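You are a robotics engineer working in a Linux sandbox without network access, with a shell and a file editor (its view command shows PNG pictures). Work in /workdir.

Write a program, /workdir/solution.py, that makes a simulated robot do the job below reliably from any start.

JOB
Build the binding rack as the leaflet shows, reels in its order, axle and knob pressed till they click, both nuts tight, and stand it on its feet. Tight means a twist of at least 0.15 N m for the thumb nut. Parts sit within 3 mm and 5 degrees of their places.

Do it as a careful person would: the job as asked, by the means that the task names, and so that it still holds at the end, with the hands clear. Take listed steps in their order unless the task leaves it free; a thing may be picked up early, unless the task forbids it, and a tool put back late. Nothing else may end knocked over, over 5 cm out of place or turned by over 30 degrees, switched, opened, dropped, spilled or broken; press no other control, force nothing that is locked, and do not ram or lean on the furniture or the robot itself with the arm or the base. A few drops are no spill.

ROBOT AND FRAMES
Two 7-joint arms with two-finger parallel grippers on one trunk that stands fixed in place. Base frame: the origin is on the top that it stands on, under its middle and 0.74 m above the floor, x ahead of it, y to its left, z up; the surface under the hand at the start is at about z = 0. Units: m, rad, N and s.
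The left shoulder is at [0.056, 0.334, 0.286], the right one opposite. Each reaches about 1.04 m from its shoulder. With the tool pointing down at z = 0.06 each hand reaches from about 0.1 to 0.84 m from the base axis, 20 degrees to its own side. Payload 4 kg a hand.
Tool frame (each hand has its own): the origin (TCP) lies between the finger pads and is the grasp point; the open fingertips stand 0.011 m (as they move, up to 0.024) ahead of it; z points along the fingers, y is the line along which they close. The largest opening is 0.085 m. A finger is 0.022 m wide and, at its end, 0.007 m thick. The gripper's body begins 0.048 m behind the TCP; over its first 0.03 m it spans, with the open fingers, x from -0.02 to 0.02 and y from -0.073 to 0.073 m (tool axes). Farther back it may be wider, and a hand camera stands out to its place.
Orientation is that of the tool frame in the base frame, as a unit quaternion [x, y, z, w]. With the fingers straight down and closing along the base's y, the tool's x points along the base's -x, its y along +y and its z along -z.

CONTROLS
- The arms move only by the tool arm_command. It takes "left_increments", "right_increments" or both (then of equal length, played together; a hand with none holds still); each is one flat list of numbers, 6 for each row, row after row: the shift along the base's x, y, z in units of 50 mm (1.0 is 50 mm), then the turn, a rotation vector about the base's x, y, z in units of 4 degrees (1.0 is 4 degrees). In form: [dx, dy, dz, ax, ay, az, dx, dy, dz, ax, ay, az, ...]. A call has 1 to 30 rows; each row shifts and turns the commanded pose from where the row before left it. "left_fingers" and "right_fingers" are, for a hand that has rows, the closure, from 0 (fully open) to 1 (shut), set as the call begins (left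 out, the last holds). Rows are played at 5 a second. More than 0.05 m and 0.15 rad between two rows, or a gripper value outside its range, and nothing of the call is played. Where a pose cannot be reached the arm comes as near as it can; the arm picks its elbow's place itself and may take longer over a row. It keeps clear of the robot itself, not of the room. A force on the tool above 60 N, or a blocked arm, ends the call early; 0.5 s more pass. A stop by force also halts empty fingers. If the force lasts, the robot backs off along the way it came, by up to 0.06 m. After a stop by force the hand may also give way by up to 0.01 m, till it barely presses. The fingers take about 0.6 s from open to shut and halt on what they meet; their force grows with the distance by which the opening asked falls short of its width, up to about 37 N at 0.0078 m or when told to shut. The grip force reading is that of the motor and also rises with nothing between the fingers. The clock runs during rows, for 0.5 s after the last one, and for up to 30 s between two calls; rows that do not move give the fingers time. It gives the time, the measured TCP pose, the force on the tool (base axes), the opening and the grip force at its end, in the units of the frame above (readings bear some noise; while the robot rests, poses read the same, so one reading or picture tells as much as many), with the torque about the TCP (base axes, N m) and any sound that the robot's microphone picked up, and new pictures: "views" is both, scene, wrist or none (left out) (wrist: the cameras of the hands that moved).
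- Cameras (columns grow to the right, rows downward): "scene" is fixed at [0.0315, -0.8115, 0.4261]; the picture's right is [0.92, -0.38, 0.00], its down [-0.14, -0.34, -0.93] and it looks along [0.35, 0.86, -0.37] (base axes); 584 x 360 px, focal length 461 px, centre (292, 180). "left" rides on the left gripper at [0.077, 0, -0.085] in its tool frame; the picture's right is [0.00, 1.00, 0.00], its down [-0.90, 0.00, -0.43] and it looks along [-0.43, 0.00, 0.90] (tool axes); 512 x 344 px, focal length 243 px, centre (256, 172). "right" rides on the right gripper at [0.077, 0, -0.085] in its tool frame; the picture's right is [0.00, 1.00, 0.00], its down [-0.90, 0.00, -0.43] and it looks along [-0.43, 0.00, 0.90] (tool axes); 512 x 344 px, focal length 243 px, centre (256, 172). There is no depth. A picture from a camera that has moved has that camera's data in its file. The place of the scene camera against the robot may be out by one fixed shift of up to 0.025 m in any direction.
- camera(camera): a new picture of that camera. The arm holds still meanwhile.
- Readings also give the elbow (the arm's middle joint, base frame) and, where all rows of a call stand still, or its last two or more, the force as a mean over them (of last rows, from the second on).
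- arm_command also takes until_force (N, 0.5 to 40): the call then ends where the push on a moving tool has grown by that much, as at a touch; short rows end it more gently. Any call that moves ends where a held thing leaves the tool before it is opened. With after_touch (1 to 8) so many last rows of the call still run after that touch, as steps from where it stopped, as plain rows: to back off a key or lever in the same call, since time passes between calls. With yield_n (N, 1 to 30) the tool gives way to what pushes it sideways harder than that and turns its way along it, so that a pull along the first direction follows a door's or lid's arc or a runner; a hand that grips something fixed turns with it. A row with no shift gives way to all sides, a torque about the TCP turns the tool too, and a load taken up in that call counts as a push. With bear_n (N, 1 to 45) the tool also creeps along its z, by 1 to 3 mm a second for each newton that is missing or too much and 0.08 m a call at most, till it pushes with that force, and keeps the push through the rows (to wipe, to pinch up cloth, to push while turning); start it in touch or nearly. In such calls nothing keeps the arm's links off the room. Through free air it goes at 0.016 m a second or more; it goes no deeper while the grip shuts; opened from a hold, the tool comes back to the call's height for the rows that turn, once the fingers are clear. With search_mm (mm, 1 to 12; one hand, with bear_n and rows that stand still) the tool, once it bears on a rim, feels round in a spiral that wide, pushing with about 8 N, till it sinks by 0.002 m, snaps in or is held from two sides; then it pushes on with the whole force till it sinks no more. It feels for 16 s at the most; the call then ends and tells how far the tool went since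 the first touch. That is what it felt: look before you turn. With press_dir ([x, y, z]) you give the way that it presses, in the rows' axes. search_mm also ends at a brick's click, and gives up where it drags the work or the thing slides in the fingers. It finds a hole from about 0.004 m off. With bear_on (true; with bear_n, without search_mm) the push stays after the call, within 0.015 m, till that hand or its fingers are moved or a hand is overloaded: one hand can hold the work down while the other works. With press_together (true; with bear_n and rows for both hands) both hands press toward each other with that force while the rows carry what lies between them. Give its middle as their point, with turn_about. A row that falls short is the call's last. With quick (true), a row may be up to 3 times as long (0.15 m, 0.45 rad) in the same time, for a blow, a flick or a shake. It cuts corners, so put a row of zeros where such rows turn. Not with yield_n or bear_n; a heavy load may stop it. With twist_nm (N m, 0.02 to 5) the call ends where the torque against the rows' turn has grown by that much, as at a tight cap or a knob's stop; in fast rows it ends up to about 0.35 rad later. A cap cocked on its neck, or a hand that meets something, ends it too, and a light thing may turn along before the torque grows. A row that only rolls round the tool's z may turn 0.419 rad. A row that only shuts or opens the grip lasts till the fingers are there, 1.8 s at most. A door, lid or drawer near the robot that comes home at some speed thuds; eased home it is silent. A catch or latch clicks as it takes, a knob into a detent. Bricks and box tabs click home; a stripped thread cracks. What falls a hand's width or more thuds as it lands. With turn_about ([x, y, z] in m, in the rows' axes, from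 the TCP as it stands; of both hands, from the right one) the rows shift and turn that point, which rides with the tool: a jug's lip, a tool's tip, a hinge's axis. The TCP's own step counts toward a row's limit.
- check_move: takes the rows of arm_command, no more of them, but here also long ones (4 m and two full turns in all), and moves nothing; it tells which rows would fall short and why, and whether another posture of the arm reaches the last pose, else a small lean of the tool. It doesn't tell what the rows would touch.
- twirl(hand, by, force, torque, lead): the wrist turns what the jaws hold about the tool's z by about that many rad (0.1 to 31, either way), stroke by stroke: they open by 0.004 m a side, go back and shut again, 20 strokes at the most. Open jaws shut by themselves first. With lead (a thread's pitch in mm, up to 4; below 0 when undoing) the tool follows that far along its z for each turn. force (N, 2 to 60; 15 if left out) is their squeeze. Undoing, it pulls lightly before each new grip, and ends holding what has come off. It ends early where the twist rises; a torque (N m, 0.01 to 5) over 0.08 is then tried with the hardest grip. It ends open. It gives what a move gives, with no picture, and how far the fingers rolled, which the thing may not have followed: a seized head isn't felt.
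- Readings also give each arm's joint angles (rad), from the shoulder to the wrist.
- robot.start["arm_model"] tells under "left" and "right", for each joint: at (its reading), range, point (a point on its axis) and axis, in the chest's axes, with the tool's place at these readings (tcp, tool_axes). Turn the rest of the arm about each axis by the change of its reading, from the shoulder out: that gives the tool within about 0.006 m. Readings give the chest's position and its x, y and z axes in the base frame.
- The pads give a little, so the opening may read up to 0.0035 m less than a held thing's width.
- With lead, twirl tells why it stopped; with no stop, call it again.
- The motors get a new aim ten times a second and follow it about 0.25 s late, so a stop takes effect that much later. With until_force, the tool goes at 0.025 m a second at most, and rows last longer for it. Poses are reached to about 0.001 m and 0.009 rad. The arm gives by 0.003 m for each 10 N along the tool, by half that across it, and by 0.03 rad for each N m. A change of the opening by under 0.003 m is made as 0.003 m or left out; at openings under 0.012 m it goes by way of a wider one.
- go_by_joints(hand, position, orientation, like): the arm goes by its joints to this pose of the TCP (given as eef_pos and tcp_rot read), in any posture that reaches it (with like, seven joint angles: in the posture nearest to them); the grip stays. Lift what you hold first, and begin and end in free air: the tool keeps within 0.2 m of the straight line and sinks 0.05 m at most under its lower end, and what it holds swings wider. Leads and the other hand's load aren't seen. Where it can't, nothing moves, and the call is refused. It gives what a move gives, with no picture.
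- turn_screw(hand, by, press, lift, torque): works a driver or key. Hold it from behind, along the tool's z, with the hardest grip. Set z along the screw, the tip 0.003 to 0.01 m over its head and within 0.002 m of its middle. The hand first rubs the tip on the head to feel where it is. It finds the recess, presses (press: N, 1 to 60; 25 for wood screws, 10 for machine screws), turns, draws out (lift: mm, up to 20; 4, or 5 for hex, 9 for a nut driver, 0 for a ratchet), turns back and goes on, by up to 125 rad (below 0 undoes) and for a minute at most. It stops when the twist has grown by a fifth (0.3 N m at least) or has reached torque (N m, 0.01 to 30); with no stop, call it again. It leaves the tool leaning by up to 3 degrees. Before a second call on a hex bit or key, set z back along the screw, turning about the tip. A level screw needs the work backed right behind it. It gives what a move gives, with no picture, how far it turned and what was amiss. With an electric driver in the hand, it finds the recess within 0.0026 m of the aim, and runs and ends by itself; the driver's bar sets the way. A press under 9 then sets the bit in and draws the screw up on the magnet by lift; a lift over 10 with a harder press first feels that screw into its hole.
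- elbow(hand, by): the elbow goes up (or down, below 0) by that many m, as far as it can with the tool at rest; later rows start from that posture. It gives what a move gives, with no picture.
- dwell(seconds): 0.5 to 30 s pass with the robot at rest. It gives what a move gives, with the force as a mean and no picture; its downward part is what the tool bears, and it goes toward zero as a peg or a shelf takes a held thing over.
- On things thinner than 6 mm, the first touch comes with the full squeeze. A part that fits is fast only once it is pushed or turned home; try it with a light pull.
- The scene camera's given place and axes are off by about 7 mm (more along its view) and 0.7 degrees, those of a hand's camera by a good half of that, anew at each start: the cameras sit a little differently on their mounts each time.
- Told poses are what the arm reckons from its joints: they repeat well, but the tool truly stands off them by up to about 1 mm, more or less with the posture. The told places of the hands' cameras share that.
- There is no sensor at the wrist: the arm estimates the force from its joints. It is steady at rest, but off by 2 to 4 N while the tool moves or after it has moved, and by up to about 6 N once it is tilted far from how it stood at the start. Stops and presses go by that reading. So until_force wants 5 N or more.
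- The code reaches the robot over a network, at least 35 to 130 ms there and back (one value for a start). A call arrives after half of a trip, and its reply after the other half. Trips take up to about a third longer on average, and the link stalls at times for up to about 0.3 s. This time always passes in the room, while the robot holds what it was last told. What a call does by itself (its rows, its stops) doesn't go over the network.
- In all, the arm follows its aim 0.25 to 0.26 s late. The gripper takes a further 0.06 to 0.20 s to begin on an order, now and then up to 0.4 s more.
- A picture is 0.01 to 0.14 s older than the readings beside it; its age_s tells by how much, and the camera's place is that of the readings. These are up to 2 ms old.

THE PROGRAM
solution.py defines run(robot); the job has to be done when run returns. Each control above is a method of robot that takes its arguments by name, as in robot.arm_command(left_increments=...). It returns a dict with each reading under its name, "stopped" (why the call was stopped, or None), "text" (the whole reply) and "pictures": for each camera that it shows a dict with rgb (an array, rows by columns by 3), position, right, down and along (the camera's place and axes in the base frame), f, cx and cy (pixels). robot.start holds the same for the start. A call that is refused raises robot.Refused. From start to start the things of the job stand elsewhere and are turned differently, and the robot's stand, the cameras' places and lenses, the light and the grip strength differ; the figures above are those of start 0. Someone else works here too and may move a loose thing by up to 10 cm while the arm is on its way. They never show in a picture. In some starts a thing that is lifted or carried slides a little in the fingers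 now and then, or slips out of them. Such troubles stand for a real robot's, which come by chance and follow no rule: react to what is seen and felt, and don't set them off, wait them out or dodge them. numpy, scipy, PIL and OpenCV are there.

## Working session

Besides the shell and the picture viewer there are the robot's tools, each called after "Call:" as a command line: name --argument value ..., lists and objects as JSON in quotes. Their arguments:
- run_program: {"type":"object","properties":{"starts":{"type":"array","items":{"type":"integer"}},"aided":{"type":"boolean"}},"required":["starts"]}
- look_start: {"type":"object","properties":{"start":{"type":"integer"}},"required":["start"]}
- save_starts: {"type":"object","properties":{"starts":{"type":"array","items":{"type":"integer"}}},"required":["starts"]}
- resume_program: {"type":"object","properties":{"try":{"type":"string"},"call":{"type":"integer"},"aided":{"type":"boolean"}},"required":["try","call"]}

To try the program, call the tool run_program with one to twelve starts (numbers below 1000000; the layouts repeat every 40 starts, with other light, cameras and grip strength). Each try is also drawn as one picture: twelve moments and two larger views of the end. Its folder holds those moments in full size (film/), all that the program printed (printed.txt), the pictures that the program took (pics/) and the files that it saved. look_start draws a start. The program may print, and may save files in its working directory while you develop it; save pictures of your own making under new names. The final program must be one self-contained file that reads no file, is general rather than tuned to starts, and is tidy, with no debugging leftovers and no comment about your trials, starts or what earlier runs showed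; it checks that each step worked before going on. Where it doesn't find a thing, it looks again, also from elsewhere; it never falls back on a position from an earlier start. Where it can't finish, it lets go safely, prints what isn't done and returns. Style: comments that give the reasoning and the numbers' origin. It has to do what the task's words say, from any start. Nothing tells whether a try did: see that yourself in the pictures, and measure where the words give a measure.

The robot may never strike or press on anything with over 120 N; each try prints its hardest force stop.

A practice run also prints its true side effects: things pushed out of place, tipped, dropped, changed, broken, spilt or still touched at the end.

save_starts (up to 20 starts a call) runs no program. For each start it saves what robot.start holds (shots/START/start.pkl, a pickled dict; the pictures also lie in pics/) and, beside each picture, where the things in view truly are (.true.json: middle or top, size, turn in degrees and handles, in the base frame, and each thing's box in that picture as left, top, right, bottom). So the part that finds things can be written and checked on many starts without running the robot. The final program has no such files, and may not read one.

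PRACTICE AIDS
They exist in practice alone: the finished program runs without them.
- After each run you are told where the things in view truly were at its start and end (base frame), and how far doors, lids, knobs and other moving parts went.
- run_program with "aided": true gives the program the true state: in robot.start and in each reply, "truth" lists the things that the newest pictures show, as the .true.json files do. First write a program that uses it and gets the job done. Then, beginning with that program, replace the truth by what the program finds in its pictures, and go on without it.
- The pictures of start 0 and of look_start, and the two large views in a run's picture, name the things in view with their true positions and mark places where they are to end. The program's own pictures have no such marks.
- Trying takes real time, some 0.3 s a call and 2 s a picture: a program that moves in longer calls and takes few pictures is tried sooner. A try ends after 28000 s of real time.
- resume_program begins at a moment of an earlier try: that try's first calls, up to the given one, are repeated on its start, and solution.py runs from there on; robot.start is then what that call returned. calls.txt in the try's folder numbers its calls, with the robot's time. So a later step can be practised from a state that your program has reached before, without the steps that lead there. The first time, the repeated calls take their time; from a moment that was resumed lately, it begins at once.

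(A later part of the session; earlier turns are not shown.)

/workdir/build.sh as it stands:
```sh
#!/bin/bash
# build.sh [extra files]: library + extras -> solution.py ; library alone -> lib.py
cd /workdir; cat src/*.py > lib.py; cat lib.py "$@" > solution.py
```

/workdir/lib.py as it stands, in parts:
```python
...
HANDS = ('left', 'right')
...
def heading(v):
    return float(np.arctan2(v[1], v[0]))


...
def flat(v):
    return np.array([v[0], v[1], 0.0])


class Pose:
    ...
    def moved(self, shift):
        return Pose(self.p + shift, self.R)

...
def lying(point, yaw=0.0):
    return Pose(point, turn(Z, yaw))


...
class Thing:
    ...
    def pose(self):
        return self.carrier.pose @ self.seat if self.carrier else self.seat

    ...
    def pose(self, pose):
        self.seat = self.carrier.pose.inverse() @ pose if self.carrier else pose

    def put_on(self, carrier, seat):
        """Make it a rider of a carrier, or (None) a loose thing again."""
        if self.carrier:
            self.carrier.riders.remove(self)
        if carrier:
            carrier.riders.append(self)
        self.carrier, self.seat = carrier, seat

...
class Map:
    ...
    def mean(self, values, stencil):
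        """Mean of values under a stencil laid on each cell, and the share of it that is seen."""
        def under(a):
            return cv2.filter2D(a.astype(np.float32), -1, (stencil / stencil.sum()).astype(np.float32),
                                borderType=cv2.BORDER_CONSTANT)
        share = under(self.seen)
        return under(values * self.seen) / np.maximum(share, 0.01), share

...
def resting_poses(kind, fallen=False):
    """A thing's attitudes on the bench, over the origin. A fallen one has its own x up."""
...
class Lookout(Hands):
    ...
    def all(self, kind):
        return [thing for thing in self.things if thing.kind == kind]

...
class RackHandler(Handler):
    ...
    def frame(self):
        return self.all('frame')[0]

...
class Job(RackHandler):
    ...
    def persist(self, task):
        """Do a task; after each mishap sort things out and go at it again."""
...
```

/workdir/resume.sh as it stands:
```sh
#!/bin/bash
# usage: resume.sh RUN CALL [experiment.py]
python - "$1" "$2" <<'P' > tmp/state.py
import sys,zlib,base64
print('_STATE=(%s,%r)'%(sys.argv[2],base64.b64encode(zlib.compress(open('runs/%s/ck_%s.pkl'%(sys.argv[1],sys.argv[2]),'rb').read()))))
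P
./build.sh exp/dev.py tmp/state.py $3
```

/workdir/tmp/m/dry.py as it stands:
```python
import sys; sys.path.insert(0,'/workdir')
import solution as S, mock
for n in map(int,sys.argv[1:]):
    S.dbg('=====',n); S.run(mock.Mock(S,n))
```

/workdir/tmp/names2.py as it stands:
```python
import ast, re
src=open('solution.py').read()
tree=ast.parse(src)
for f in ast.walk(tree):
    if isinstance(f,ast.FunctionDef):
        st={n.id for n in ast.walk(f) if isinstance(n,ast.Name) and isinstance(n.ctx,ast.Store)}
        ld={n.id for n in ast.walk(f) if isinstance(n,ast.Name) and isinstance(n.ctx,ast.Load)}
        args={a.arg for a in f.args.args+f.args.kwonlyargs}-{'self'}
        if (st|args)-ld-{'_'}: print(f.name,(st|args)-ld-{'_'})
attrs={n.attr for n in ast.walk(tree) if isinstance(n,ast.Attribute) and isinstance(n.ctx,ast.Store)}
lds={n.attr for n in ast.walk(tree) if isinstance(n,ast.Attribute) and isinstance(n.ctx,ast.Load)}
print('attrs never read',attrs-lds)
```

View /workdir/tmp/b.png

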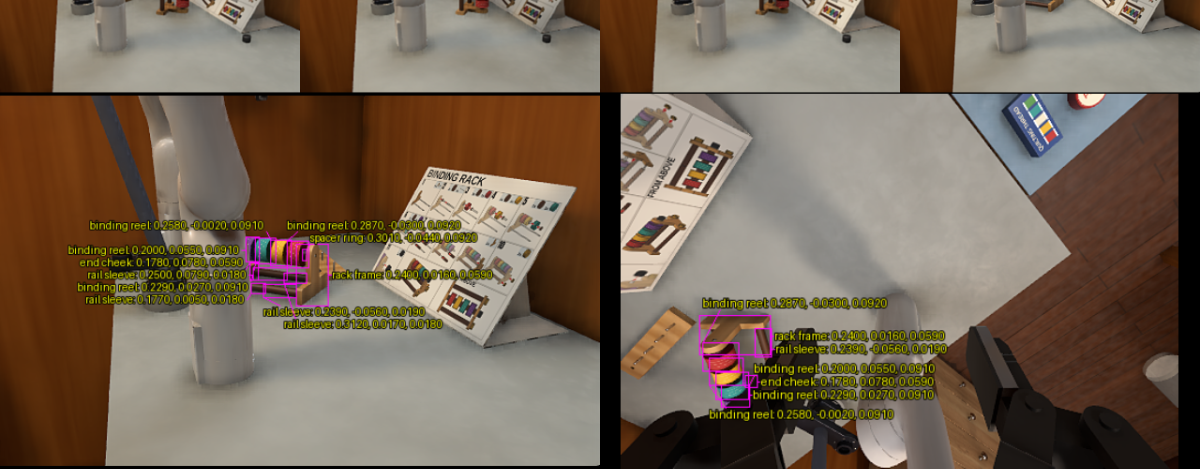

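```bash
cd /workdir && cat exp/w436.py; echo ---; cat src/e_motion.py | sed -n 1,140p; grep -n "^==\|## ckpt\|PRINT" runs/053_start550/dev.txt | sed -n '1,200p' | cut -c1-130 | grep -n "PRINT\|ckpt 4\|ckpt 39\|sleeve"
```

```text
def experiment(job,extra):
    job.reading=job.robot.start
    job.persist(job.install)
---
# ------------------------------------------------------------------------ moving the hands
TOUCH = 7.0      # N; the force reading is off by up to 4 N while the arm moves


class Way:
    """A planned run of one hand through some poses, with its first and last posture."""

    def __init__(self, cost, hand, poses, q, q_end, tag):
        self.cost, self.hand, self.poses, self.q, self.q_end, self.tag = cost, hand, poses, q, q_end, tag


class Hands:
    """The robot's controls, with planning against what is known of the bench."""

    def __init__(self, robot):
        self.robot, self.reading = robot, robot.start
        self.arms = {hand: Arm(robot.start, hand) for hand in HANDS}
        self.mounts = {hand: np.zeros(6) for hand in HANDS}
        self.held = dict.fromkeys(HANDS)         # the thing in each hand
        self.hold = dict.fromkeys(HANDS)         # and its pose in the tool frame
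        self.way_out = dict.fromkeys(HANDS)      # see withdraw()
        self.things = []
        self.heard = collections.Counter()       # how often each sound has come
        self.mishaps = 0                         # so far; each one makes the planner try other detours
        # Until they are seen, the walls count as just clear of the arms, and all up to the
        # top of the axle as solid.
        reach = np.vstack([self.body(hand) for hand in HANDS])
        self.corner = (reach[:, :2] + reach[:, 3:]).max(0).clip(min=(0.64, 0.39))
        self.floor = OVER_ALL

    # ---- state
    def pose(self, hand):
        return Pose(self.reading[hand + '_eef_pos'],
                    Rotation.from_quat(self.reading[hand + '_tcp_rot']).as_matrix())

    def joints(self, hand):
        return np.array(self.reading[hand + '_joint angles'])

    def opening(self, hand):
        return self.reading[hand + '_gripper_width']

    def force(self, hand):
        return np.array(self.reading[hand + '_ft_force'])

    def body(self, hand):
        return self.arms[hand].body(self.joints(hand), self.opening(hand))

    @property
    def clicks(self):
        """How many push fits are home. Each snaps as it goes in, and pops if it comes out again."""
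        return self.heard['snap'] + self.heard['click'] - self.heard['pop']

    def listen(self, reply):
        for text in reply['text'].splitlines():
            if text.startswith('heard:'):
                self.heard.update(text[6:].replace(',', ' ').split())
        return reply

    def call(self, control, **arguments):
        self.reading = self.listen(getattr(self.robot, control)(**arguments))
        for hand, thing in self.held.items():
            if thing is not None:
                thing.pose = self.pose(hand) @ self.hold[hand]
        return self.reading['stopped']

    def view(self, hand, picture):
        return View(picture, self.mounts[hand], self.pose(hand), self.opening(hand),
                    np.vstack([MAST, self.arms[hand].column, self.body(other(hand))]))

    def look(self, hand):
        """A picture from this hand, once it has come to rest."""
        self.rest(hand)
        return self.view(hand, self.listen(self.robot.camera(camera=hand))['pictures'][hand])

    # ---- straight moves
    def rows(self, hand, rows, **options):
        """Play rows of (shift, rotation vector); gives the reason if the call was stopped."""
        rows = np.reshape(rows, (-1, 6)) / np.repeat([0.05, np.radians(4)], 3)
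        for first in range(0, len(rows), 30):
            options[hand + '_increments'] = rows[first:first + 30].ravel().tolist()
            stopped = self.call('arm_command', **options)
            if stopped:
                return stopped
        return None

    def rest(self, hand, rows=1, **options):
        return self.rows(hand, np.zeros((rows, 6)), **options)

    def move(self, hand, goal, step=0.02, touch=None):
        """Go straight to a pose. With touch (N), stop at such a push and tell if there was one."""
        now = self.pose(hand)
        change = np.append(goal.p - now.p, to_rotvec(goal.R @ now.R.T))
        shift, spin = now.distance(goal)
        count = int(max(shift / step, spin / 0.08)) + 1
        # Shorter first and last rows keep the lagging arm on the line and let it settle.
        shares = np.r_[0.5, np.ones(count - 1), 0.35, 0.15] / count
        stopped = self.rows(hand, np.outer(shares, change), **({'until_force': touch} if touch else {}))
        self.check_hold(hand)
        if stopped and not (touch and 'as much as was asked' in stopped):
            raise Trouble(f'the {hand} hand was {stopped}')
        if not stopped and not touch and self.pose(hand).distance(goal)[0] > 0.004:
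            # An arm that set out while pressing on something ends off by as much as it was sprung.
            if self.move(hand, goal, 0.005, TOUCH) or self.pose(hand).distance(goal)[0] > 0.006:
                raise Trouble(f'the {hand} hand fell short of its goal')
        return bool(stopped)

    def settle(self, hand, goal, point=(0, 0, 0)):
        """Go to a pose, and bring one point of the tool frame as near to its place as can be.

        The controller ignores changes of under about 1 mm, so each correction rides on a
        small hop. Against something in the way, corrections would only add up to a hard push.
        """
        free = self.force(hand)
        self.move(hand, goal)
        for _ in range(3):
            self.rest(hand)
            error = goal.at(point) - self.pose(hand).at(point)
            if np.linalg.norm(error) < 0.0007 or np.linalg.norm(self.force(hand) - free) > TOUCH:
                break
            self.rows(hand, [[*(error + 0.0015 * Z), 0, 0, 0], [0, 0, -0.0015, 0, 0, 0]])

    def roll(self, hand, angle, step=0.4, **options):
        """Roll about the tool's z, in rows of at most step; gives the reason if it was stopped."""
        count = int(abs(angle) / step) + 1
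        return self.rows(hand, [[0, 0, 0, *self.pose(hand).R[:, 2] * angle / count]] * count + [[0] * 6], **options)

    def press(self, hand, clicks, most=50):
        """Push down harder and harder, up to a force, till so many push fits are home; then ease off.

        The arm is springy, so that a step of 2 mm adds about 5 N. Push fits take 45 N at most.
        """
        top, free, steps = self.pose(hand).p[2], self.force(hand)[2], 0
        while self.clicks < clicks and self.force(hand)[2] - free < most and steps < 20:
            if self.rows(hand, [[0, 0, -0.002, 0, 0, 0], [0] * 6]):
                return
            steps += 1
        spring = self.pose(hand).p[2] - (top - 0.002 * steps)
        self.rows(hand, [[0, 0, spring / 4, 0, 0, 0]] * 4 + [[0] * 6])

    def set_opening(self, hand, opening):
3:25:## ckpt 39 lower 0
53:325:== take sleeve [0.4417 0.3221 0.016 ] left lean 38 side 35 cost 0.32
55:336:== bring left sleeve frame [ 0.4395 -0.0019  0.014 ] [0. 0. 1.]
58:353:== take sleeve [0.446  0.2723 0.016 ] left lean 38 side 65 cost 0.13
60:364:== bring left sleeve frame [0.3446 0.0401 0.014 ] [0. 0. 1.]
63:381:== take sleeve [0.4502 0.2224 0.016 ] left lean 38 side 65 cost 0.08
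64:391:## ckpt 390 lower 12
65:392:== bring left sleeve frame [ 0.4405 -0.      0.101 ] [0. 0. 1.]
66:400:== feel_in SHORT sleeve [ 0.441  -0.0006  0.1975] False
67:408:## ckpt 403 press_home 12
68:409:## ckpt 403 step 13
69:411:== take sleeve [0.4544 0.1726 0.016 ] left lean 38 side 65 cost 0.10
70:421:## ckpt 416 lower 13
71:422:== bring left sleeve frame [0.3457 0.0414 0.101 ] [0. 0. 1.]
72:435:## ckpt 429 press_home 13
73:436:## ckpt 429 step 14
75:450:## ckpt 444 lower 14
79:495:## ckpt 484 press_home 14
80:496:## ckpt 484 step 15
82:510:## ckpt 499 lower 15
106:806:PRINT The rack is built and stands on its feet.
```

```bash
cd /workdir && cat > exp/w550.py <<'E'
def experiment(job,extra):
    job.reading=job.robot.start; _N[0]=623
    job.frame.pose=lying((0.3535,-0.052,0),np.radians(148))
    s=[t for t in job.all('sleeve') if t.carrier is not job.frame][0]
    P=resting_poses('sleeve',True)[0]
    s.put_on(None,lying(0*Z,np.radians(68)-heading(P.R[:,2]))@P); s.pose=s.pose.moved(flat(np.array((0.508,0.016,0))-s.middle))
    s.lost=job.frame.lost=True
    job.way_out=dict.fromkeys(HANDS)
    job.persist(job.step); job.persist(job.step)
E
./resume.sh 053_start550 403 exp/w550.py
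```

```text
(no output)
```

Call:
resume_program --try "052_start550" --call 623 --aided true

```text
start 550: the program ran to its end; ended at 1751 s after 288 calls; force stops 0; side effects: none; picture: runs/056_start550/film.png
truly, at the start (base frame, m): rack frame middle [0.375, -0.021, 0.107], turned 156.0 degrees; binding reel middle [0.25, -0.158, 0.015], turned -161.0 degrees; spacer ring middle [0.543, 0.174, 0.005], turned 105.0 degrees; binding reel middle [0.354, -0.192, 0.015], turned -55.0 degrees; spacer ring middle [0.225, -0.252, 0.005], turned -79.0 degrees; binding reel middle [0.367, -0.32, 0.015], turned 121.0 degrees; spacer ring middle [0.286, -0.242, 0.005], turned -5.0 degrees; binding reel middle [0.483, -0.382, 0.015], turned 159.0 degrees; spacer ring middle [0.295, -0.309, 0.005], turned -178.0 degrees; rail sleeve middle [0.442, 0.322, 0.06], turned -85.0 degrees; rail sleeve middle [0.446, 0.272, 0.06], turned -85.0 degrees; rail sleeve middle [0.45, 0.222, 0.06], turned -85.0 degrees; rail sleeve middle [0.454, 0.172, 0.06], turned -85.0 degrees; end cheek middle [0.304, 0.169, 0.007], turned -66.0 degrees; reel axle middle [0.437, 0.375, 0.11], turned -85.0 degrees; axle knob middle [0.474, -0.163, 0.01], turned -146.0 degrees
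truly, at the end (base frame, m): rack frame middle [0.372, -0.022, 0.107], turned 148.0 degrees; binding reel middle [0.355, -0.05, 0.042], turned -90.0 degrees; binding reel middle [0.355, -0.05, 0.082], turned -26.0 degrees; binding reel middle [0.354, -0.051, 0.122], turned 113.0 degrees; binding reel middle [0.354, -0.051, 0.161], turned -173.0 degrees; rail sleeve middle [0.437, -0.014, 0.058], turned -70.0 degrees; rail sleeve middle [0.35, 0.04, 0.058], turned -91.0 degrees; rail sleeve middle [0.349, 0.04, 0.145], turned 81.0 degrees; rail sleeve middle [0.437, -0.014, 0.145], turned -111.0 degrees; end cheek middle [0.371, -0.021, 0.194], turned 148.0 degrees; reel axle middle [0.354, -0.05, 0.108], turned -152.0 degrees; thumb nut middle [0.191, 0.375, 0.007], turned -2.0 degrees; thumb nut middle [0.117, 0.232, 0.007], turned -48.0 degrees; axle knob middle [0.321, 0.298, 0.01], turned -45.0 degrees; rack leaflet middle [0.628, -0.11, 0.133], turned -90.0 degrees; rail holder middle [0.444, 0.275, 0.02], turned -85.0 degrees
```

```bash
cd /workdir; grep -E "^==|## ckpt|PRINT|->|EXC|real" runs/056_start550/dev.txt | cut -c1-170
```

```text
== find frame [ 0.3535 -0.052   0.    ] 2
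    find -> [ 0.3715 -0.0237  0.007 ] tilt 0  None est-true [0.5 0.3 0.5] tilt 0 dyaw 0.3 cpu 5
== find sleeve [ 0.4917 -0.0243  0.009 ] 0
    find -> [0.5075 0.0163 0.009 ] tilt 90  None est-true [-0.5  0.3 -0. ] tilt 90 cpu 2
== find knob [ 0.4742 -0.1625  0.    ] 1
    find -> [0.3207 0.2983 0.01  ] tilt 0  None est-true [-0.3  0.3  0. ] tilt 0 cpu 49
== find cheek [ 0.3343  0.1822 -0.    ] 1
    find -> [0.2406 0.1495 0.007 ] tilt 0  None est-true [-0.4  0.5 -0. ] tilt 0 dyaw 0.0 cpu 1
## ckpt 756 step 13
== make_room ['sleeve', 'frame']
== rescue sleeve [0.5078 0.0163 0.009 ] 0
== find sleeve [0.4945 0.1091 0.009 ] 0
    find -> [0.4976 0.0341 0.009 ] tilt 90  None est-true [-0.4  0.1 -0. ] tilt 90 cpu 2
    rescue -> True cpu 2
    make_room -> cpu 6
== make_room ['sleeve', 'frame']
== rescue sleeve [0.4976 0.0341 0.009 ] 1
== find sleeve [0.4843 0.1268 0.009 ] 0
    find -> [0.4878 0.0475 0.009 ] tilt 90  None est-true [-0.2  0.5 -0. ] tilt 90 cpu 2
    rescue -> True cpu 3
    make_room -> cpu 7
== make_room ['sleeve', 'frame']
== rescue sleeve [0.4878 0.0475 0.009 ] 2
== take sleeve [0.5042 0.0878 0.009 ] right lean 18 side 68 cost 3.89
== put_down right sleeve
## ckpt 825 lower 13
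== bring right sleeve None [ 0.3418 -0.2377  0.013 ] [-0.5  0.9  0. ]
    lower -> sleeve off seat [-0.   0.4 -3.5] cpu 0
== find sleeve [ 0.3418 -0.2377  0.013 ] 0
    find -> [ 0.3193 -0.1996  0.009 ] tilt 90  None est-true [ 0.3  0.4 -0. ] tilt 90 cpu 1
    rescue -> True cpu 11
    make_room -> cpu 15
== take sleeve [ 0.2973 -0.1621  0.009 ] right lean 38 side 120 cost 1.06
## ckpt 863 lower 13
== bring right sleeve frame [0.3484 0.0384 0.101 ] [ 0. -0.  1.]
== feel_in SHORT sleeve [0.3485 0.0392 0.1967] False
    feel_in -> True [0.3485 0.0389 0.1944] cpu 0
    lower -> sleeve off seat [1.2 1.2 0.5] cpu 1
## ckpt 877 press_home 13
## ckpt 877 step 14
== take cheek [ 0.2172  0.1728 -0.    ] left lean 0 side -135 cost 0.58
## ckpt 893 lower 14
== bring left cheek frame [ 0.3534 -0.0514  0.188 ] [ 0. -0.  1.]
== feel_in SHORT cheek [ 0.3547 -0.0494  0.1971] False
    feel_in -> True [ 0.3541 -0.0493  0.1945] cpu 0
    lower -> cheek off seat [-0.8  0.4  0.8] cpu 1
## ckpt 911 press_home 14
real 1204 s, cpu 90 s
```

```bash
cd /workdir && ./build.sh && ./py tmp/names2.py; ./py tmp/dry.py 0 7 | cut -c1-400; awk 'length>127' solution.py | wc -l; wc -l solution.py; grep -n "open(\|pickle\|truth\|dbg" solution.py; cp solution.py final_v4.py; rm -rf src_old10; cp -r src src_old10; ls runs | grep -E "^(037|042|052)" | sed 's/.*start//' | awk '{printf "%s(%d) ", $1, $1%40}'
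```

```text
attrs never read set()
0 OK cpu 48 t 516 ax:l0/0.3 sp:r38/0.2 re:r38/0.4 sp:r38/0.2 re:r38/0.2 sp:r38/0.3 re:r38/0.3 sp:r38/0.4 re:r38/0.4 sp:r38/0.5 sl:l38/0.3 sl:l38/0.1 sl:l38/0.1 sl:l38/0.1 ch:l25/0.2 nu:l0/0.5 RACK:l55/0.4[3]@0.26,0.07,92 turn r 4.5 nu:l38/0.2 RACK:r55/0.3[3]@0.26,0.07,92 turn l 4.5 kn:r0/0.4 ROOM(frame RACK:l20/0.3[7]@0.26,0.07,92 19s) RACK:l68/1.2[9]@0.30,0.07,-45
7 OK cpu 62 t 570 ROOM(frame RACK:r-20/0.4[7]@0.29,0.05,-90 13s) ax:l0/0.1 sp:r38/0.2 re:r38/0.2 sp:r38/0.7 re:r38/0.1 sp:l38/0.7 re:r-60/2.8 sp:l38/1.2 re:r38/0.3 sp:l38/1.1 sl:l38/0.6 sl:l38/0.1 sl:l38/0.2 sl:l38/0.2 ch:l-25/1.3 nu:l0/0.4 RACK:r68/0.3[3]@0.30,0.03,-135 turn l 4.5 nu:l38/1.0 RACK:l55/0.2[3]@0.30,0.03,-135 turn r 4.5 kn:r0/0.7 ROOM(frame RACK:l20/0.2[7]@0.30,0.03,-135 20s) RACK:l5
0
2919 solution.py
28(28) 29(29) 30(30) 31(31) 32(32) 33(33) 34(34) 35(35) 36(36) 37(37) 38(38) 39(39) 401(1) 404(4) 408(8) 411(11) 415(15) 418(18) 422(22) 425(25) 429(29) 432(32) 436(36) 439(39) 520(0) 523(3) 526(6) 529(9) 533(13) 536(16) 540(20) 543(23) 546(26) 550(30) 554(34) 557(37) 
```

Call:
run_program --starts '[602,605,607,610,612,614,617,619,621,624,627,635]'

```text
start 602: the program ran to its end; ended at 1326 s after 825 calls; force stops 0; side effects: none; picture: runs/057_start602/film.png
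truly, at the start (base frame, m): rack frame middle [0.39, 0.083, 0.107], turned -87.0 degrees; spacer ring middle [0.471, -0.274, 0.005], turned 38.0 degrees; binding reel middle [0.22, -0.153, 0.015], turned 91.0 degrees; spacer ring middle [0.345, -0.116, 0.005], turned 119.0 degrees; binding reel middle [0.214, -0.072, 0.015], turned -110.0 degrees; spacer ring middle [0.484, 0.149, 0.005], turned 7.0 degrees; binding reel middle [0.306, -0.248, 0.015], turned -67.0 degrees; spacer ring middle [0.127, -0.198, 0.005], turned -21.0 degrees; binding reel middle [0.388, -0.256, 0.015], turned 0.0 degrees; spacer ring middle [0.447, -0.174, 0.005], turned 167.0 degrees; rail sleeve middle [0.419, 0.429, 0.06], turned -100.0 degrees; rail sleeve middle [0.41, 0.379, 0.06], turned -100.0 degrees; rail sleeve middle [0.401, 0.33, 0.06], turned -100.0 degrees; rail sleeve middle [0.392, 0.281, 0.06], turned -100.0 degrees; end cheek middle [0.181, 0.111, 0.007], turned -86.0 degrees; reel axle middle [0.429, 0.481, 0.11], turned -100.0 degrees
truly, at the end (base frame, m): rack frame middle [0.246, -0.066, 0.059], turned -45.0 degrees; spacer ring middle [0.278, -0.034, 0.091], turned 135.0 degrees; binding reel middle [0.292, -0.02, 0.092], turned -45.0 degrees; binding reel middle [0.264, -0.048, 0.091], turned -45.0 degrees; spacer ring middle [0.192, -0.12, 0.091], turned -46.0 degrees; binding reel middle [0.235, -0.077, 0.091], turned -45.0 degrees; spacer ring middle [0.22, -0.091, 0.091], turned -45.0 degrees; binding reel middle [0.206, -0.105, 0.091], turned 135.0 degrees; spacer ring middle [0.249, -0.062, 0.091], turned 134.0 degrees; rail sleeve middle [0.256, -0.129, 0.018], turned -45.0 degrees; rail sleeve middle [0.183, -0.056, 0.018], turned -45.0 degrees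; rail sleeve middle [0.318, -0.067, 0.019], turned -45.0 degrees; rail sleeve middle [0.245, 0.006, 0.018], turned 135.0 degrees; end cheek middle [0.184, -0.128, 0.059], turned -45.0 degrees; reel axle middle [0.245, -0.066, 0.092], turned -45.0 degrees; thumb nut middle [0.138, -0.101, 0.018], turned -46.0 degrees
The rack is built and stands on its feet.

start 605: the program ran to its end; ended at 1700 s after 994 calls; force stops 0; side effects: none; picture: runs/057_start605/film.png
truly, at the start (base frame, m): rack frame middle [0.293, -0.08, 0.107], turned -180.0 degrees; spacer ring middle [0.315, -0.192, 0.005], turned -72.0 degrees; binding reel middle [0.359, -0.405, 0.015], turned 13.0 degrees; spacer ring middle [0.402, -0.093, 0.005], turned -153.0 degrees; binding reel middle [0.217, -0.397, 0.015], turned 131.0 degrees; spacer ring middle [0.284, -0.315, 0.005], turned -153.0 degrees; binding reel middle [0.153, -0.281, 0.015], turned -83.0 degrees; spacer ring middle [0.273, -0.246, 0.005], turned -163.0 degrees; binding reel middle [0.385, -0.224, 0.015], turned 21.0 degrees; spacer ring middle [0.301, -0.526, 0.005], turned 168.0 degrees; rail sleeve middle [0.442, 0.262, 0.06], turned -96.0 degrees; rail sleeve middle [0.437, 0.212, 0.06], turned -96.0 degrees; rail sleeve middle [0.431, 0.163, 0.06], turned -96.0 degrees; rail sleeve middle [0.426, 0.113, 0.06], turned -96.0 degrees; end cheek middle [0.126, 0.188, 0.007], turned -155.0 degrees; reel axle middle [0.447, 0.315, 0.11], turned -96.0 degrees
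truly, at the end (base frame, m): rack frame middle [0.209, 0.017, 0.059], turned -136.0 degrees; binding reel middle [0.254, -0.03, 0.091], turned 44.0 degrees; binding reel middle [0.226, -0.001, 0.091], turned -136.0 degrees; binding reel middle [0.198, 0.028, 0.091], turned -135.0 degrees; binding reel middle [0.169, 0.057, 0.091], turned 44.0 degrees; spacer ring middle [0.268, -0.044, 0.092], turned -136.0 degrees; rail sleeve middle [0.22, 0.08, 0.018], turned -136.0 degrees; rail sleeve middle [0.206, -0.056, 0.018], turned -136.0 degrees; rail sleeve middle [0.28, 0.017, 0.018], turned 44.0 degrees; end cheek middle [0.147, 0.08, 0.059], turned -136.0 degrees; reel axle middle [0.208, 0.017, 0.092], turned -136.0 degrees; thumb nut middle [0.1, 0.053, 0.018], turned -136.0 degrees; thumb nut middle [0.175, 0.125, 0.018], turned -136.0 degrees; axle knob middle [0.135, 0.092, 0.092], turned -136.0 degrees
Mishap: the axle does not come to rest in its place
Mishap: the nut slipped out of the left hand
The rack is built and stands on its feet.

start 607: the program ran to its end; ended at 1591 s after 968 calls; force stops 0; side effects: none; picture: runs/057_start607/film.png
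truly, at the start (base frame, m): rack frame middle [0.259, 0.052, 0.107], turned -90.0 degrees; spacer ring middle [0.324, -0.22, 0.005], turned 36.0 degrees; binding reel middle [0.301, -0.317, 0.015], turned -42.0 degrees; binding reel middle [0.245, -0.09, 0.015], turned -67.0 degrees; spacer ring middle [0.303, 0.227, 0.005], turned -177.0 degrees; binding reel middle [0.094, 0.006, 0.015], turned -71.0 degrees; spacer ring middle [0.032, -0.106, 0.005], turned 134.0 degrees; binding reel middle [0.121, -0.21, 0.015], turned -54.0 degrees; spacer ring middle [0.39, -0.014, 0.005], turned -7.0 degrees; rail sleeve middle [0.4, 0.366, 0.06], turned -77.0 degrees; rail sleeve middle [0.411, 0.317, 0.06], turned -77.0 degrees; rail sleeve middle [0.422, 0.268, 0.06], turned -77.0 degrees; rail sleeve middle [0.433, 0.219, 0.06], turned -77.0 degrees; end cheek middle [0.184, 0.458, 0.007], turned 92.0 degrees; reel axle middle [0.388, 0.417, 0.11], turned -77.0 degrees; thumb nut middle [0.364, 0.494, 0.007], turned 127.0 degrees
truly, at the end (base frame, m): rack frame middle [0.201, -0.015, 0.059], turned -45.0 degrees; binding reel middle [0.248, 0.031, 0.091], turned -45.0 degrees; binding reel middle [0.22, 0.002, 0.091], turned -45.0 degrees; binding reel middle [0.19, -0.027, 0.091], turned -45.0 degrees; binding reel middle [0.162, -0.055, 0.091], turned -45.0 degrees; rail sleeve middle [0.2, 0.057, 0.018], turned 135.0 degrees; rail sleeve middle [0.273, -0.017, 0.018], turned 135.0 degrees; rail sleeve middle [0.211, -0.078, 0.018], turned -45.0 degrees; rail sleeve middle [0.138, -0.004, 0.018], turned -45.0 degrees; end cheek middle [0.139, -0.077, 0.059], turned -45.0 degrees; thumb nut middle [0.166, -0.124, 0.018], turned -45.0 degrees; thumb nut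 middle [0.093, -0.05, 0.018], turned 134.0 degrees; axle knob middle [0.126, -0.09, 0.092], turned 135.0 degrees; address label middle [0.345, -0.64, 0.075], turned -90.0 degrees; chalk box middle [0.223, -0.61, 0.012], turned -93.0 degrees
Mishap: the spacer does not come to rest in its place
The rack is built and stands on its feet.

start 610: the program ran to its end; ended at 1567 s after 961 calls; force stops 0; side effects: none; picture: runs/057_start610/film.png
truly, at the start (base frame, m): rack frame middle [0.196, -0.11, 0.107], turned 123.0 degrees; spacer ring middle [0.244, -0.238, 0.005], turned -74.0 degrees; binding reel middle [0.219, -0.415, 0.015], turned 129.0 degrees; spacer ring middle [0.319, -0.134, 0.005], turned 122.0 degrees; binding reel middle [0.466, -0.562, 0.015], turned -142.0 degrees; spacer ring middle [0.317, -0.294, 0.005], turned 143.0 degrees; binding reel middle [0.336, -0.502, 0.015], turned -161.0 degrees; spacer ring middle [0.345, -0.186, 0.005], turned -134.0 degrees; binding reel middle [0.214, -0.526, 0.015], turned -170.0 degrees; spacer ring middle [0.398, -0.264, 0.005], turned 29.0 degrees; rail sleeve middle [0.427, 0.21, 0.06], turned -110.0 degrees; rail sleeve middle [0.411, 0.163, 0.06], turned -110.0 degrees; rail sleeve middle [0.394, 0.116, 0.06], turned -110.0 degrees; rail sleeve middle [0.377, 0.069, 0.06], turned -110.0 degrees; end cheek middle [0.084, 0.174, 0.007], turned -74.0 degrees; reel axle middle [0.445, 0.26, 0.11], turned -110.0 degrees
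truly, at the end (base frame, m): rack frame middle [0.205, -0.267, 0.059], turned 1.0 degrees; binding reel middle [0.204, -0.202, 0.091], turned -179.0 degrees; binding reel middle [0.204, -0.243, 0.092], turned -179.0 degrees; binding reel middle [0.205, -0.283, 0.092], turned 1.0 degrees; binding reel middle [0.206, -0.323, 0.092], turned -179.0 degrees; rail sleeve middle [0.258, -0.304, 0.019], turned -179.0 degrees; rail sleeve middle [0.153, -0.305, 0.018], turned -179.0 degrees; rail sleeve middle [0.256, -0.216, 0.019], turned -179.0 degrees; rail sleeve middle [0.152, -0.218, 0.018], turned -179.0 degrees; end cheek middle [0.206, -0.355, 0.059], turned 1.0 degrees; reel axle middle [0.205, -0.268, 0.092], turned -118.0 degrees; thumb nut middle [0.155, -0.369, 0.018], turned 1.0 degrees; thumb nut middle [0.259, -0.368, 0.019], turned 1.0 degrees; axle knob middle [0.206, -0.373, 0.092], turned -179.0 degrees
Mishap: the spacer slipped out of the right hand
Mishap: the spacer is no longer where it was
Mishap: the teal reel slipped out of the right hand
Mishap: the nut does not come to rest in its place
The rack is built and stands on its feet.

start 612: the program ran to its end; ended at 1486 s after 898 calls; force stops 0; side effects: none; picture: runs/057_start612/film.png
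truly, at the start (base frame, m): rack frame middle [0.393, 0.178, 0.107], turned -89.0 degrees; spacer ring middle [0.358, -0.056, 0.005], turned 55.0 degrees; binding reel middle [0.473, -0.214, 0.015], turned 78.0 degrees; spacer ring middle [0.293, -0.156, 0.005], turned 77.0 degrees; binding reel middle [0.112, -0.018, 0.015], turned -43.0 degrees; spacer ring middle [0.224, 0.068, 0.005], turned -85.0 degrees; binding reel middle [0.115, -0.175, 0.015], turned 29.0 degrees; spacer ring middle [0.493, 0.145, 0.005], turned 76.0 degrees; binding reel middle [0.221, 0.162, 0.015], turned -71.0 degrees; spacer ring middle [0.343, -0.268, 0.005], turned 26.0 degrees; rail sleeve middle [0.463, 0.504, 0.06], turned -64.0 degrees; rail sleeve middle [0.485, 0.46, 0.06], turned -64.0 degrees; rail sleeve middle [0.507, 0.415, 0.06], turned -64.0 degrees; rail sleeve middle [0.529, 0.37, 0.06], turned -64.0 degrees; end cheek middle [0.203, 0.302, 0.007], turned -177.0 degrees; reel axle middle [0.439, 0.552, 0.11], turned -64.0 degrees
truly, at the end (base frame, m): rack frame middle [0.241, -0.018, 0.059], turned -45.0 degrees; spacer ring middle [0.273, 0.013, 0.091], turned 135.0 degrees; binding reel middle [0.287, 0.028, 0.091], turned 135.0 degrees; spacer ring middle [0.244, -0.016, 0.091], turned 135.0 degrees; binding reel middle [0.258, -0.001, 0.091], turned -47.0 degrees; spacer ring middle [0.301, 0.042, 0.091], turned 135.0 degrees; binding reel middle [0.23, -0.03, 0.091], turned 135.0 degrees; spacer ring middle [0.187, -0.072, 0.091], turned -45.0 degrees; binding reel middle [0.201, -0.058, 0.091], turned 135.0 degrees; spacer ring middle [0.216, -0.044, 0.091], turned -45.0 degrees; rail sleeve middle [0.239, 0.054, 0.018], turned -45.0 degrees; rail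 sleeve middle [0.313, -0.02, 0.019], turned 135.0 degrees; rail sleeve middle [0.251, -0.082, 0.018], turned -45.0 degrees; rail sleeve middle [0.178, -0.008, 0.018], turned -45.0 degrees; end cheek middle [0.179, -0.081, 0.059], turned -45.0 degrees; reel axle middle [0.24, -0.019, 0.092], turned -45.0 degrees
Mishap: the spacer is no longer where it was
The rack is built and stands on its feet.

start 614: the program ran to its end; ended at 1364 s after 824 calls; force stops 0; side effects: none; picture: runs/057_start614/film.png
truly, at the start (base frame, m): rack frame middle [0.375, 0.231, 0.107], turned -5.0 degrees; spacer ring middle [0.341, -0.018, 0.005], turned 26.0 degrees; binding reel middle [0.324, -0.141, 0.015], turned -53.0 degrees; spacer ring middle [0.541, -0.241, 0.005], turned -53.0 degrees; binding reel middle [0.426, -0.291, 0.015], turned -92.0 degrees; spacer ring middle [0.231, 0.177, 0.005], turned 19.0 degrees; binding reel middle [0.348, 0.057, 0.015], turned -107.0 degrees; spacer ring middle [0.351, 0.133, 0.005], turned -75.0 degrees; binding reel middle [0.267, -0.305, 0.015], turned 63.0 degrees; spacer ring middle [0.475, -0.005, 0.005], turned 77.0 degrees; rail sleeve middle [0.393, 0.499, 0.06], turned -86.0 degrees; rail sleeve middle [0.396, 0.449, 0.06], turned -86.0 degrees; rail sleeve middle [0.4, 0.399, 0.06], turned -86.0 degrees; rail sleeve middle [0.403, 0.349, 0.06], turned -86.0 degrees; end cheek middle [0.167, 0.459, 0.007], turned -96.0 degrees; reel axle middle [0.389, 0.552, 0.11], turned -86.0 degrees
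truly, at the end (base frame, m): rack frame middle [0.243, 0.032, 0.059], turned -45.0 degrees; spacer ring middle [0.275, 0.064, 0.092], turned 135.0 degrees; binding reel middle [0.289, 0.078, 0.092], turned 135.0 degrees; spacer ring middle [0.189, -0.022, 0.091], turned -45.0 degrees; binding reel middle [0.261, 0.049, 0.091], turned 135.0 degrees; spacer ring middle [0.303, 0.092, 0.092], turned 135.0 degrees; binding reel middle [0.232, 0.021, 0.092], turned 136.0 degrees; spacer ring middle [0.247, 0.036, 0.091], turned -45.0 degrees; binding reel middle [0.203, -0.008, 0.091], turned 135.0 degrees; spacer ring middle [0.217, 0.006, 0.091], turned 134.0 degrees; rail sleeve middle [0.242, 0.104, 0.018], turned -45.0 degrees; rail sleeve middle [0.315, 0.03, 0.019], turned 135.0 degrees; rail sleeve middle [0.18, 0.042, 0.018], turned -45.0 degrees; rail sleeve middle [0.254, -0.032, 0.019], turned -45.0 degrees; end cheek middle [0.181, -0.031, 0.059], turned -45.0 degrees; reel axle middle [0.242, 0.031, 0.092], turned -45.0 degrees
The rack is built and stands on its feet.

start 617: the program ran to its end; ended at 1531 s after 925 calls; force stops 0; side effects: none; picture: runs/057_start617/film.png
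truly, at the start (base frame, m): rack frame middle [0.376, -0.141, 0.107], turned -22.0 degrees; spacer ring middle [0.415, -0.28, 0.005], turned 93.0 degrees; binding reel middle [0.209, -0.377, 0.015], turned 108.0 degrees; spacer ring middle [0.295, -0.558, 0.005], turned -96.0 degrees; binding reel middle [0.301, -0.282, 0.015], turned 116.0 degrees; spacer ring middle [0.191, -0.283, 0.005], turned 170.0 degrees; binding reel middle [0.382, -0.5, 0.015], turned 50.0 degrees; spacer ring middle [0.295, -0.36, 0.005], turned -173.0 degrees; binding reel middle [0.153, -0.205, 0.015], turned -169.0 degrees; spacer ring middle [0.427, -0.402, 0.005], turned 122.0 degrees; rail sleeve middle [0.463, 0.162, 0.06], turned -78.0 degrees; rail sleeve middle [0.474, 0.113, 0.06], turned -78.0 degrees; rail sleeve middle [0.484, 0.064, 0.06], turned -78.0 degrees; rail sleeve middle [0.495, 0.015, 0.06], turned -78.0 degrees; end cheek middle [0.066, 0.183, 0.007], turned 107.0 degrees; reel axle middle [0.452, 0.214, 0.11], turned -78.0 degrees
truly, at the end (base frame, m): rack frame middle [0.323, -0.314, 0.059], turned 0.0 degrees; binding reel middle [0.323, -0.249, 0.092], turned 180.0 degrees; binding reel middle [0.323, -0.289, 0.092], turned -1.0 degrees; spacer ring middle [0.323, -0.39, 0.092], turned 0.0 degrees; binding reel middle [0.323, -0.33, 0.092], turned 180.0 degrees; spacer ring middle [0.323, -0.31, 0.091], turned 0.0 degrees; binding reel middle [0.323, -0.37, 0.092], turned -180.0 degrees; spacer ring middle [0.323, -0.35, 0.092], turned 0.0 degrees; rail sleeve middle [0.375, -0.352, 0.018], turned -2.0 degrees; rail sleeve middle [0.27, -0.351, 0.018], turned -1.0 degrees; rail sleeve middle [0.375, -0.264, 0.018], turned -1.0 degrees; rail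 sleeve middle [0.271, -0.264, 0.018], turned 0.0 degrees; end cheek middle [0.322, -0.402, 0.059], turned 0.0 degrees; reel axle middle [0.323, -0.315, 0.092], turned -51.0 degrees; thumb nut middle [0.374, -0.416, 0.019], turned 179.0 degrees; thumb nut middle [0.27, -0.415, 0.019], turned -1.0 degrees
Mishap: the spacer does not come to rest in its place
The rack is built and stands on its feet.

start 619: the program ran to its end; ended at 1578 s after 899 calls; force stops 0; side effects: none; picture: runs/057_start619/film.png
truly, at the start (base frame, m): rack frame middle [0.361, 0.115, 0.107], turned -100.0 degrees; spacer ring middle [0.487, 0.167, 0.005], turned 115.0 degrees; binding reel middle [0.338, -0.291, 0.015], turned 88.0 degrees; spacer ring middle [0.28, -0.209, 0.005], turned -43.0 degrees; binding reel middle [0.494, -0.322, 0.015], turned 65.0 degrees; spacer ring middle [0.271, -0.089, 0.005], turned -37.0 degrees; binding reel middle [0.09, -0.114, 0.015], turned -11.0 degrees; spacer ring middle [0.183, -0.112, 0.005], turned 101.0 degrees; binding reel middle [0.373, -0.023, 0.015], turned 28.0 degrees; spacer ring middle [0.45, -0.206, 0.005], turned 70.0 degrees; rail sleeve middle [0.478, 0.414, 0.06], turned -89.0 degrees; rail sleeve middle [0.48, 0.364, 0.06], turned -89.0 degrees; rail sleeve middle [0.481, 0.314, 0.06], turned -89.0 degrees; rail sleeve middle [0.482, 0.264, 0.06], turned -89.0 degrees; end cheek middle [0.169, 0.055, 0.007], turned 4.0 degrees; reel axle middle [0.477, 0.467, 0.11], turned -89.0 degrees
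truly, at the end (base frame, m): rack frame middle [0.243, -0.068, 0.059], turned -44.0 degrees; spacer ring middle [0.19, -0.122, 0.092], turned 136.0 degrees; binding reel middle [0.288, -0.021, 0.091], turned 136.0 degrees; spacer ring middle [0.302, -0.006, 0.091], turned -44.0 degrees; binding reel middle [0.259, -0.05, 0.091], turned 136.0 degrees; spacer ring middle [0.274, -0.035, 0.092], turned -44.0 degrees; binding reel middle [0.231, -0.079, 0.092], turned -44.0 degrees; spacer ring middle [0.218, -0.094, 0.092], turned 136.0 degrees; binding reel middle [0.204, -0.108, 0.092], turned 136.0 degrees; spacer ring middle [0.245, -0.064, 0.092], turned 136.0 degrees; rail sleeve middle [0.314, -0.068, 0.019], turned -43.0 degrees; rail sleeve middle [0.254, -0.131, 0.018], turned -44.0 degrees; rail sleeve middle [0.179, -0.059, 0.018], turned -44.0 degrees; rail sleeve middle [0.24, 0.004, 0.018], turned 136.0 degrees; end cheek middle [0.182, -0.131, 0.059], turned -44.0 degrees; reel axle middle [0.242, -0.068, 0.092], turned -44.0 degrees
Mishap: the axle slipped out of the left hand
The rack is built and stands on its feet.

start 621: the program ran to its end; ended at 1617 s after 952 calls; force stops 0; side effects: none; picture: runs/057_start621/film.png
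truly, at the start (base frame, m): rack frame middle [0.342, 0.157, 0.107], turned -139.0 degrees; spacer ring middle [0.462, -0.23, 0.005], turned -171.0 degrees; binding reel middle [0.313, -0.034, 0.015], turned -93.0 degrees; spacer ring middle [0.187, -0.161, 0.005], turned -37.0 degrees; binding reel middle [0.124, 0.067, 0.015], turned 175.0 degrees; spacer ring middle [0.454, -0.099, 0.005], turned -52.0 degrees; binding reel middle [0.382, -0.13, 0.015], turned -76.0 degrees; spacer ring middle [0.467, 0.219, 0.005], turned -7.0 degrees; binding reel middle [0.335, -0.281, 0.015], turned 88.0 degrees; spacer ring middle [0.482, -0.162, 0.005], turned 148.0 degrees; rail sleeve middle [0.436, 0.447, 0.06], turned -85.0 degrees; rail sleeve middle [0.44, 0.398, 0.06], turned -85.0 degrees; rail sleeve middle [0.444, 0.348, 0.06], turned -85.0 degrees; rail sleeve middle [0.448, 0.298, 0.06], turned -85.0 degrees; end cheek middle [0.181, 0.478, 0.007], turned 179.0 degrees; reel axle middle [0.432, 0.5, 0.11], turned -85.0 degrees
truly, at the end (base frame, m): rack frame middle [0.201, -0.066, 0.059], turned -44.0 degrees; spacer ring middle [0.148, -0.121, 0.091], turned -44.0 degrees; binding reel middle [0.247, -0.02, 0.091], turned -45.0 degrees; spacer ring middle [0.204, -0.063, 0.091], turned 136.0 degrees; binding reel middle [0.218, -0.049, 0.091], turned -44.0 degrees; spacer ring middle [0.233, -0.034, 0.091], turned -45.0 degrees; binding reel middle [0.19, -0.078, 0.091], turned -44.0 degrees; spacer ring middle [0.261, -0.005, 0.091], turned 136.0 degrees; binding reel middle [0.162, -0.106, 0.091], turned 136.0 degrees; spacer ring middle [0.176, -0.092, 0.091], turned -44.0 degrees; rail sleeve middle [0.138, -0.057, 0.018], turned -44.0 degrees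; rail sleeve middle [0.199, 0.005, 0.018], turned -45.0 degrees; rail sleeve middle [0.273, -0.067, 0.018], turned 136.0 degrees; rail sleeve middle [0.212, -0.13, 0.018], turned -44.0 degrees; end cheek middle [0.14, -0.129, 0.059], turned -44.0 degrees; reel axle middle [0.201, -0.067, 0.092], turned -44.0 degrees
Mishap: the red reel is no longer where it was
Mishap: the sleeve does not come to rest in its place
Mishap: the nut slipped out of the left hand
The rack is built and stands on its feet.

start 624: the program ran to its end; ended at 1432 s after 866 calls; force stops 0; side effects: none; picture: runs/057_start624/film.png
truly, at the start (base frame, m): rack frame middle [0.401, 0.046, 0.107], turned 101.0 degrees; spacer ring middle [0.139, -0.036, 0.005], turned 109.0 degrees; binding reel middle [0.239, -0.381, 0.015], turned -125.0 degrees; spacer ring middle [0.435, -0.201, 0.005], turned -96.0 degrees; binding reel middle [0.339, -0.238, 0.015], turned -89.0 degrees; spacer ring middle [0.252, 0.013, 0.005], turned 19.0 degrees; binding reel middle [0.394, -0.441, 0.015], turned -76.0 degrees; spacer ring middle [0.362, -0.155, 0.005], turned 136.0 degrees; binding reel middle [0.18, -0.196, 0.015], turned 68.0 degrees; spacer ring middle [0.368, -0.073, 0.005], turned -104.0 degrees; rail sleeve middle [0.445, 0.38, 0.06], turned -69.0 degrees; rail sleeve middle [0.463, 0.333, 0.06], turned -69.0 degrees; rail sleeve middle [0.48, 0.286, 0.06], turned -69.0 degrees; rail sleeve middle [0.498, 0.24, 0.06], turned -69.0 degrees; end cheek middle [0.217, 0.146, 0.007], turned -54.0 degrees; reel axle middle [0.426, 0.429, 0.11], turned -69.0 degrees
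truly, at the end (base frame, m): rack frame middle [0.206, -0.068, 0.059], turned -43.0 degrees; spacer ring middle [0.181, -0.095, 0.091], turned 138.0 degrees; binding reel middle [0.25, -0.02, 0.091], turned -42.0 degrees; spacer ring middle [0.208, -0.065, 0.091], turned 137.0 degrees; binding reel middle [0.222, -0.05, 0.091], turned 136.0 degrees; spacer ring middle [0.263, -0.006, 0.091], turned -41.0 degrees; binding reel middle [0.195, -0.08, 0.091], turned -42.0 degrees; spacer ring middle [0.236, -0.035, 0.091], turned -47.0 degrees; binding reel middle [0.168, -0.109, 0.091], turned -43.0 degrees; spacer ring middle [0.154, -0.124, 0.091], turned 137.0 degrees; rail sleeve middle [0.219, -0.131, 0.018], turned 137.0 degrees; rail sleeve middle [0.142, -0.06, 0.018], turned 137.0 degrees; rail sleeve middle [0.278, -0.068, 0.019], turned -43.0 degrees; rail sleeve middle [0.201, 0.004, 0.017], turned -42.0 degrees; end cheek middle [0.146, -0.133, 0.059], turned -43.0 degrees; reel axle middle [0.205, -0.069, 0.092], turned 138.0 degrees
Mishap: the purple reel is no longer where it was
Mishap: the nut slipped out of the left hand
The rack is built and stands on its feet.

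start 627: the program ran to its end; ended at 1330 s after 829 calls; force stops 0; side effects: none; picture: runs/057_start627/film.png
truly, at the start (base frame, m): rack frame middle [0.316, 0.159, 0.107], turned 109.0 degrees; spacer ring middle [0.096, 0.027, 0.005], turned 33.0 degrees; binding reel middle [0.469, -0.267, 0.015], turned -164.0 degrees; spacer ring middle [0.489, -0.076, 0.005], turned -130.0 degrees; binding reel middle [0.343, -0.082, 0.015], turned 58.0 degrees; spacer ring middle [0.452, 0.105, 0.005], turned -47.0 degrees; binding reel middle [0.092, -0.154, 0.015], turned 33.0 degrees; spacer ring middle [0.41, 0.001, 0.005], turned -50.0 degrees; binding reel middle [0.232, -0.283, 0.015], turned -168.0 degrees; spacer ring middle [0.248, 0.019, 0.005], turned 67.0 degrees; rail sleeve middle [0.459, 0.325, 0.06], turned -82.0 degrees; rail sleeve middle [0.466, 0.275, 0.06], turned -82.0 degrees; rail sleeve middle [0.473, 0.226, 0.06], turned -82.0 degrees; rail sleeve middle [0.48, 0.176, 0.06], turned -82.0 degrees; end cheek middle [0.258, 0.385, 0.007], turned 84.0 degrees; reel axle middle [0.451, 0.377, 0.11], turned -82.0 degrees
truly, at the end (base frame, m): rack frame middle [0.282, -0.065, 0.059], turned 0.0 degrees; spacer ring middle [0.282, -0.141, 0.091], turned 0.0 degrees; binding reel middle [0.282, 0.0, 0.091], turned 0.0 degrees; spacer ring middle [0.282, -0.101, 0.091], turned 180.0 degrees; binding reel middle [0.282, -0.041, 0.091], turned 0.0 degrees; spacer ring middle [0.282, -0.02, 0.091], turned -180.0 degrees; binding reel middle [0.282, -0.081, 0.091], turned 180.0 degrees; spacer ring middle [0.282, -0.061, 0.091], turned 180.0 degrees; binding reel middle [0.282, -0.121, 0.091], turned 1.0 degrees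; spacer ring middle [0.283, 0.02, 0.091], turned 0.0 degrees; rail sleeve middle [0.23, -0.015, 0.018], turned 180.0 degrees; rail sleeve middle [0.335, -0.016, 0.019], turned 180.0 degrees; rail sleeve middle [0.23, -0.103, 0.019], turned 180.0 degrees; rail sleeve middle [0.334, -0.103, 0.018], turned 180.0 degrees; end cheek middle [0.282, -0.153, 0.059], turned 0.0 degrees; reel axle middle [0.282, -0.066, 0.092], turned 180.0 degrees
The rack is built and stands on its feet.

start 635: the program ran to its end; ended at 1375 s after 833 calls; force stops 0; side effects: none; picture: runs/057_start635/film.png
truly, at the start (base frame, m): rack frame middle [0.382, 0.02, 0.107], turned 84.0 degrees; spacer ring middle [0.25, -0.032, 0.005], turned 82.0 degrees; binding reel middle [0.257, -0.134, 0.015], turned 140.0 degrees; spacer ring middle [0.47, -0.162, 0.005], turned 123.0 degrees; binding reel middle [0.241, -0.338, 0.015], turned 116.0 degrees; spacer ring middle [0.24, -0.22, 0.005], turned 6.0 degrees; binding reel middle [0.134, -0.224, 0.015], turned 49.0 degrees; spacer ring middle [0.496, -0.289, 0.005], turned -105.0 degrees; rail sleeve middle [0.538, 0.378, 0.06], turned -99.0 degrees; rail sleeve middle [0.531, 0.328, 0.06], turned -99.0 degrees; rail sleeve middle [0.523, 0.279, 0.06], turned -99.0 degrees; rail sleeve middle [0.516, 0.23, 0.06], turned -99.0 degrees; end cheek middle [0.311, 0.272, 0.007], turned -154.0 degrees; reel axle middle [0.546, 0.43, 0.11], turned -99.0 degrees; thumb nut middle [0.407, 0.571, 0.007], turned 5.0 degrees; rail holder middle [0.531, 0.331, 0.02], turned -99.0 degrees
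truly, at the end (base frame, m): rack frame middle [0.199, -0.111, 0.059], turned -46.0 degrees; binding reel middle [0.246, -0.066, 0.092], turned 134.0 degrees; binding reel middle [0.216, -0.094, 0.091], turned -46.0 degrees; binding reel middle [0.187, -0.122, 0.091], turned 134.0 degrees; binding reel middle [0.159, -0.15, 0.091], turned -46.0 degrees; spacer ring middle [0.144, -0.164, 0.091], turned 134.0 degrees; rail sleeve middle [0.136, -0.1, 0.018], turned 134.0 degrees; rail sleeve middle [0.208, -0.174, 0.018], turned 134.0 degrees; rail sleeve middle [0.271, -0.114, 0.018], turned -46.0 degrees; rail sleeve middle [0.199, -0.04, 0.018], turned -46.0 degrees; end cheek middle [0.136, -0.173, 0.059], turned -46.0 degrees; thumb nut middle [0.163, -0.22, 0.018], turned 134.0 degrees; thread box middle [0.21, -0.61, 0.015], turned -2.0 degrees; address label middle [0.445, -0.64, 0.075], turned -90.0 degrees
Mishap: the spacer slipped out of the left hand
The rack is built and stands on its feet.
```

```bash
cd /workdir && cat > tmp/endv.py <<'E'
import sys,glob,cv2,numpy as np
tiles=[]
for d in sorted(glob.glob(f'runs/{sys.argv[1]}_*')):
    fs=sorted(glob.glob(d+'/pics/*.png'),key=lambda f:int(f.split('/')[-1].split('_')[0]))
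    row=[]
    for f in fs[-2:]:
        im=cv2.imread(f)[:330,76:436]; im=np.clip(im*(105/im.mean()),0,255).astype(np.uint8)
        row.append(cv2.resize(im,(240,220),interpolation=cv2.INTER_AREA))
    t=np.hstack(row); cv2.putText(t,d.split('start')[1],(4,16),0,0.6,(0,255,255),2); tiles.append(t)
while len(tiles)%3: tiles.append(tiles[0]*0)
cv2.imwrite('tmp/a.png',np.vstack([np.hstack(tiles[i:i+3]) for i in range(0,len(tiles),3)]))
E
./py tmp/endv.py 057
```

```text
(no output)
```

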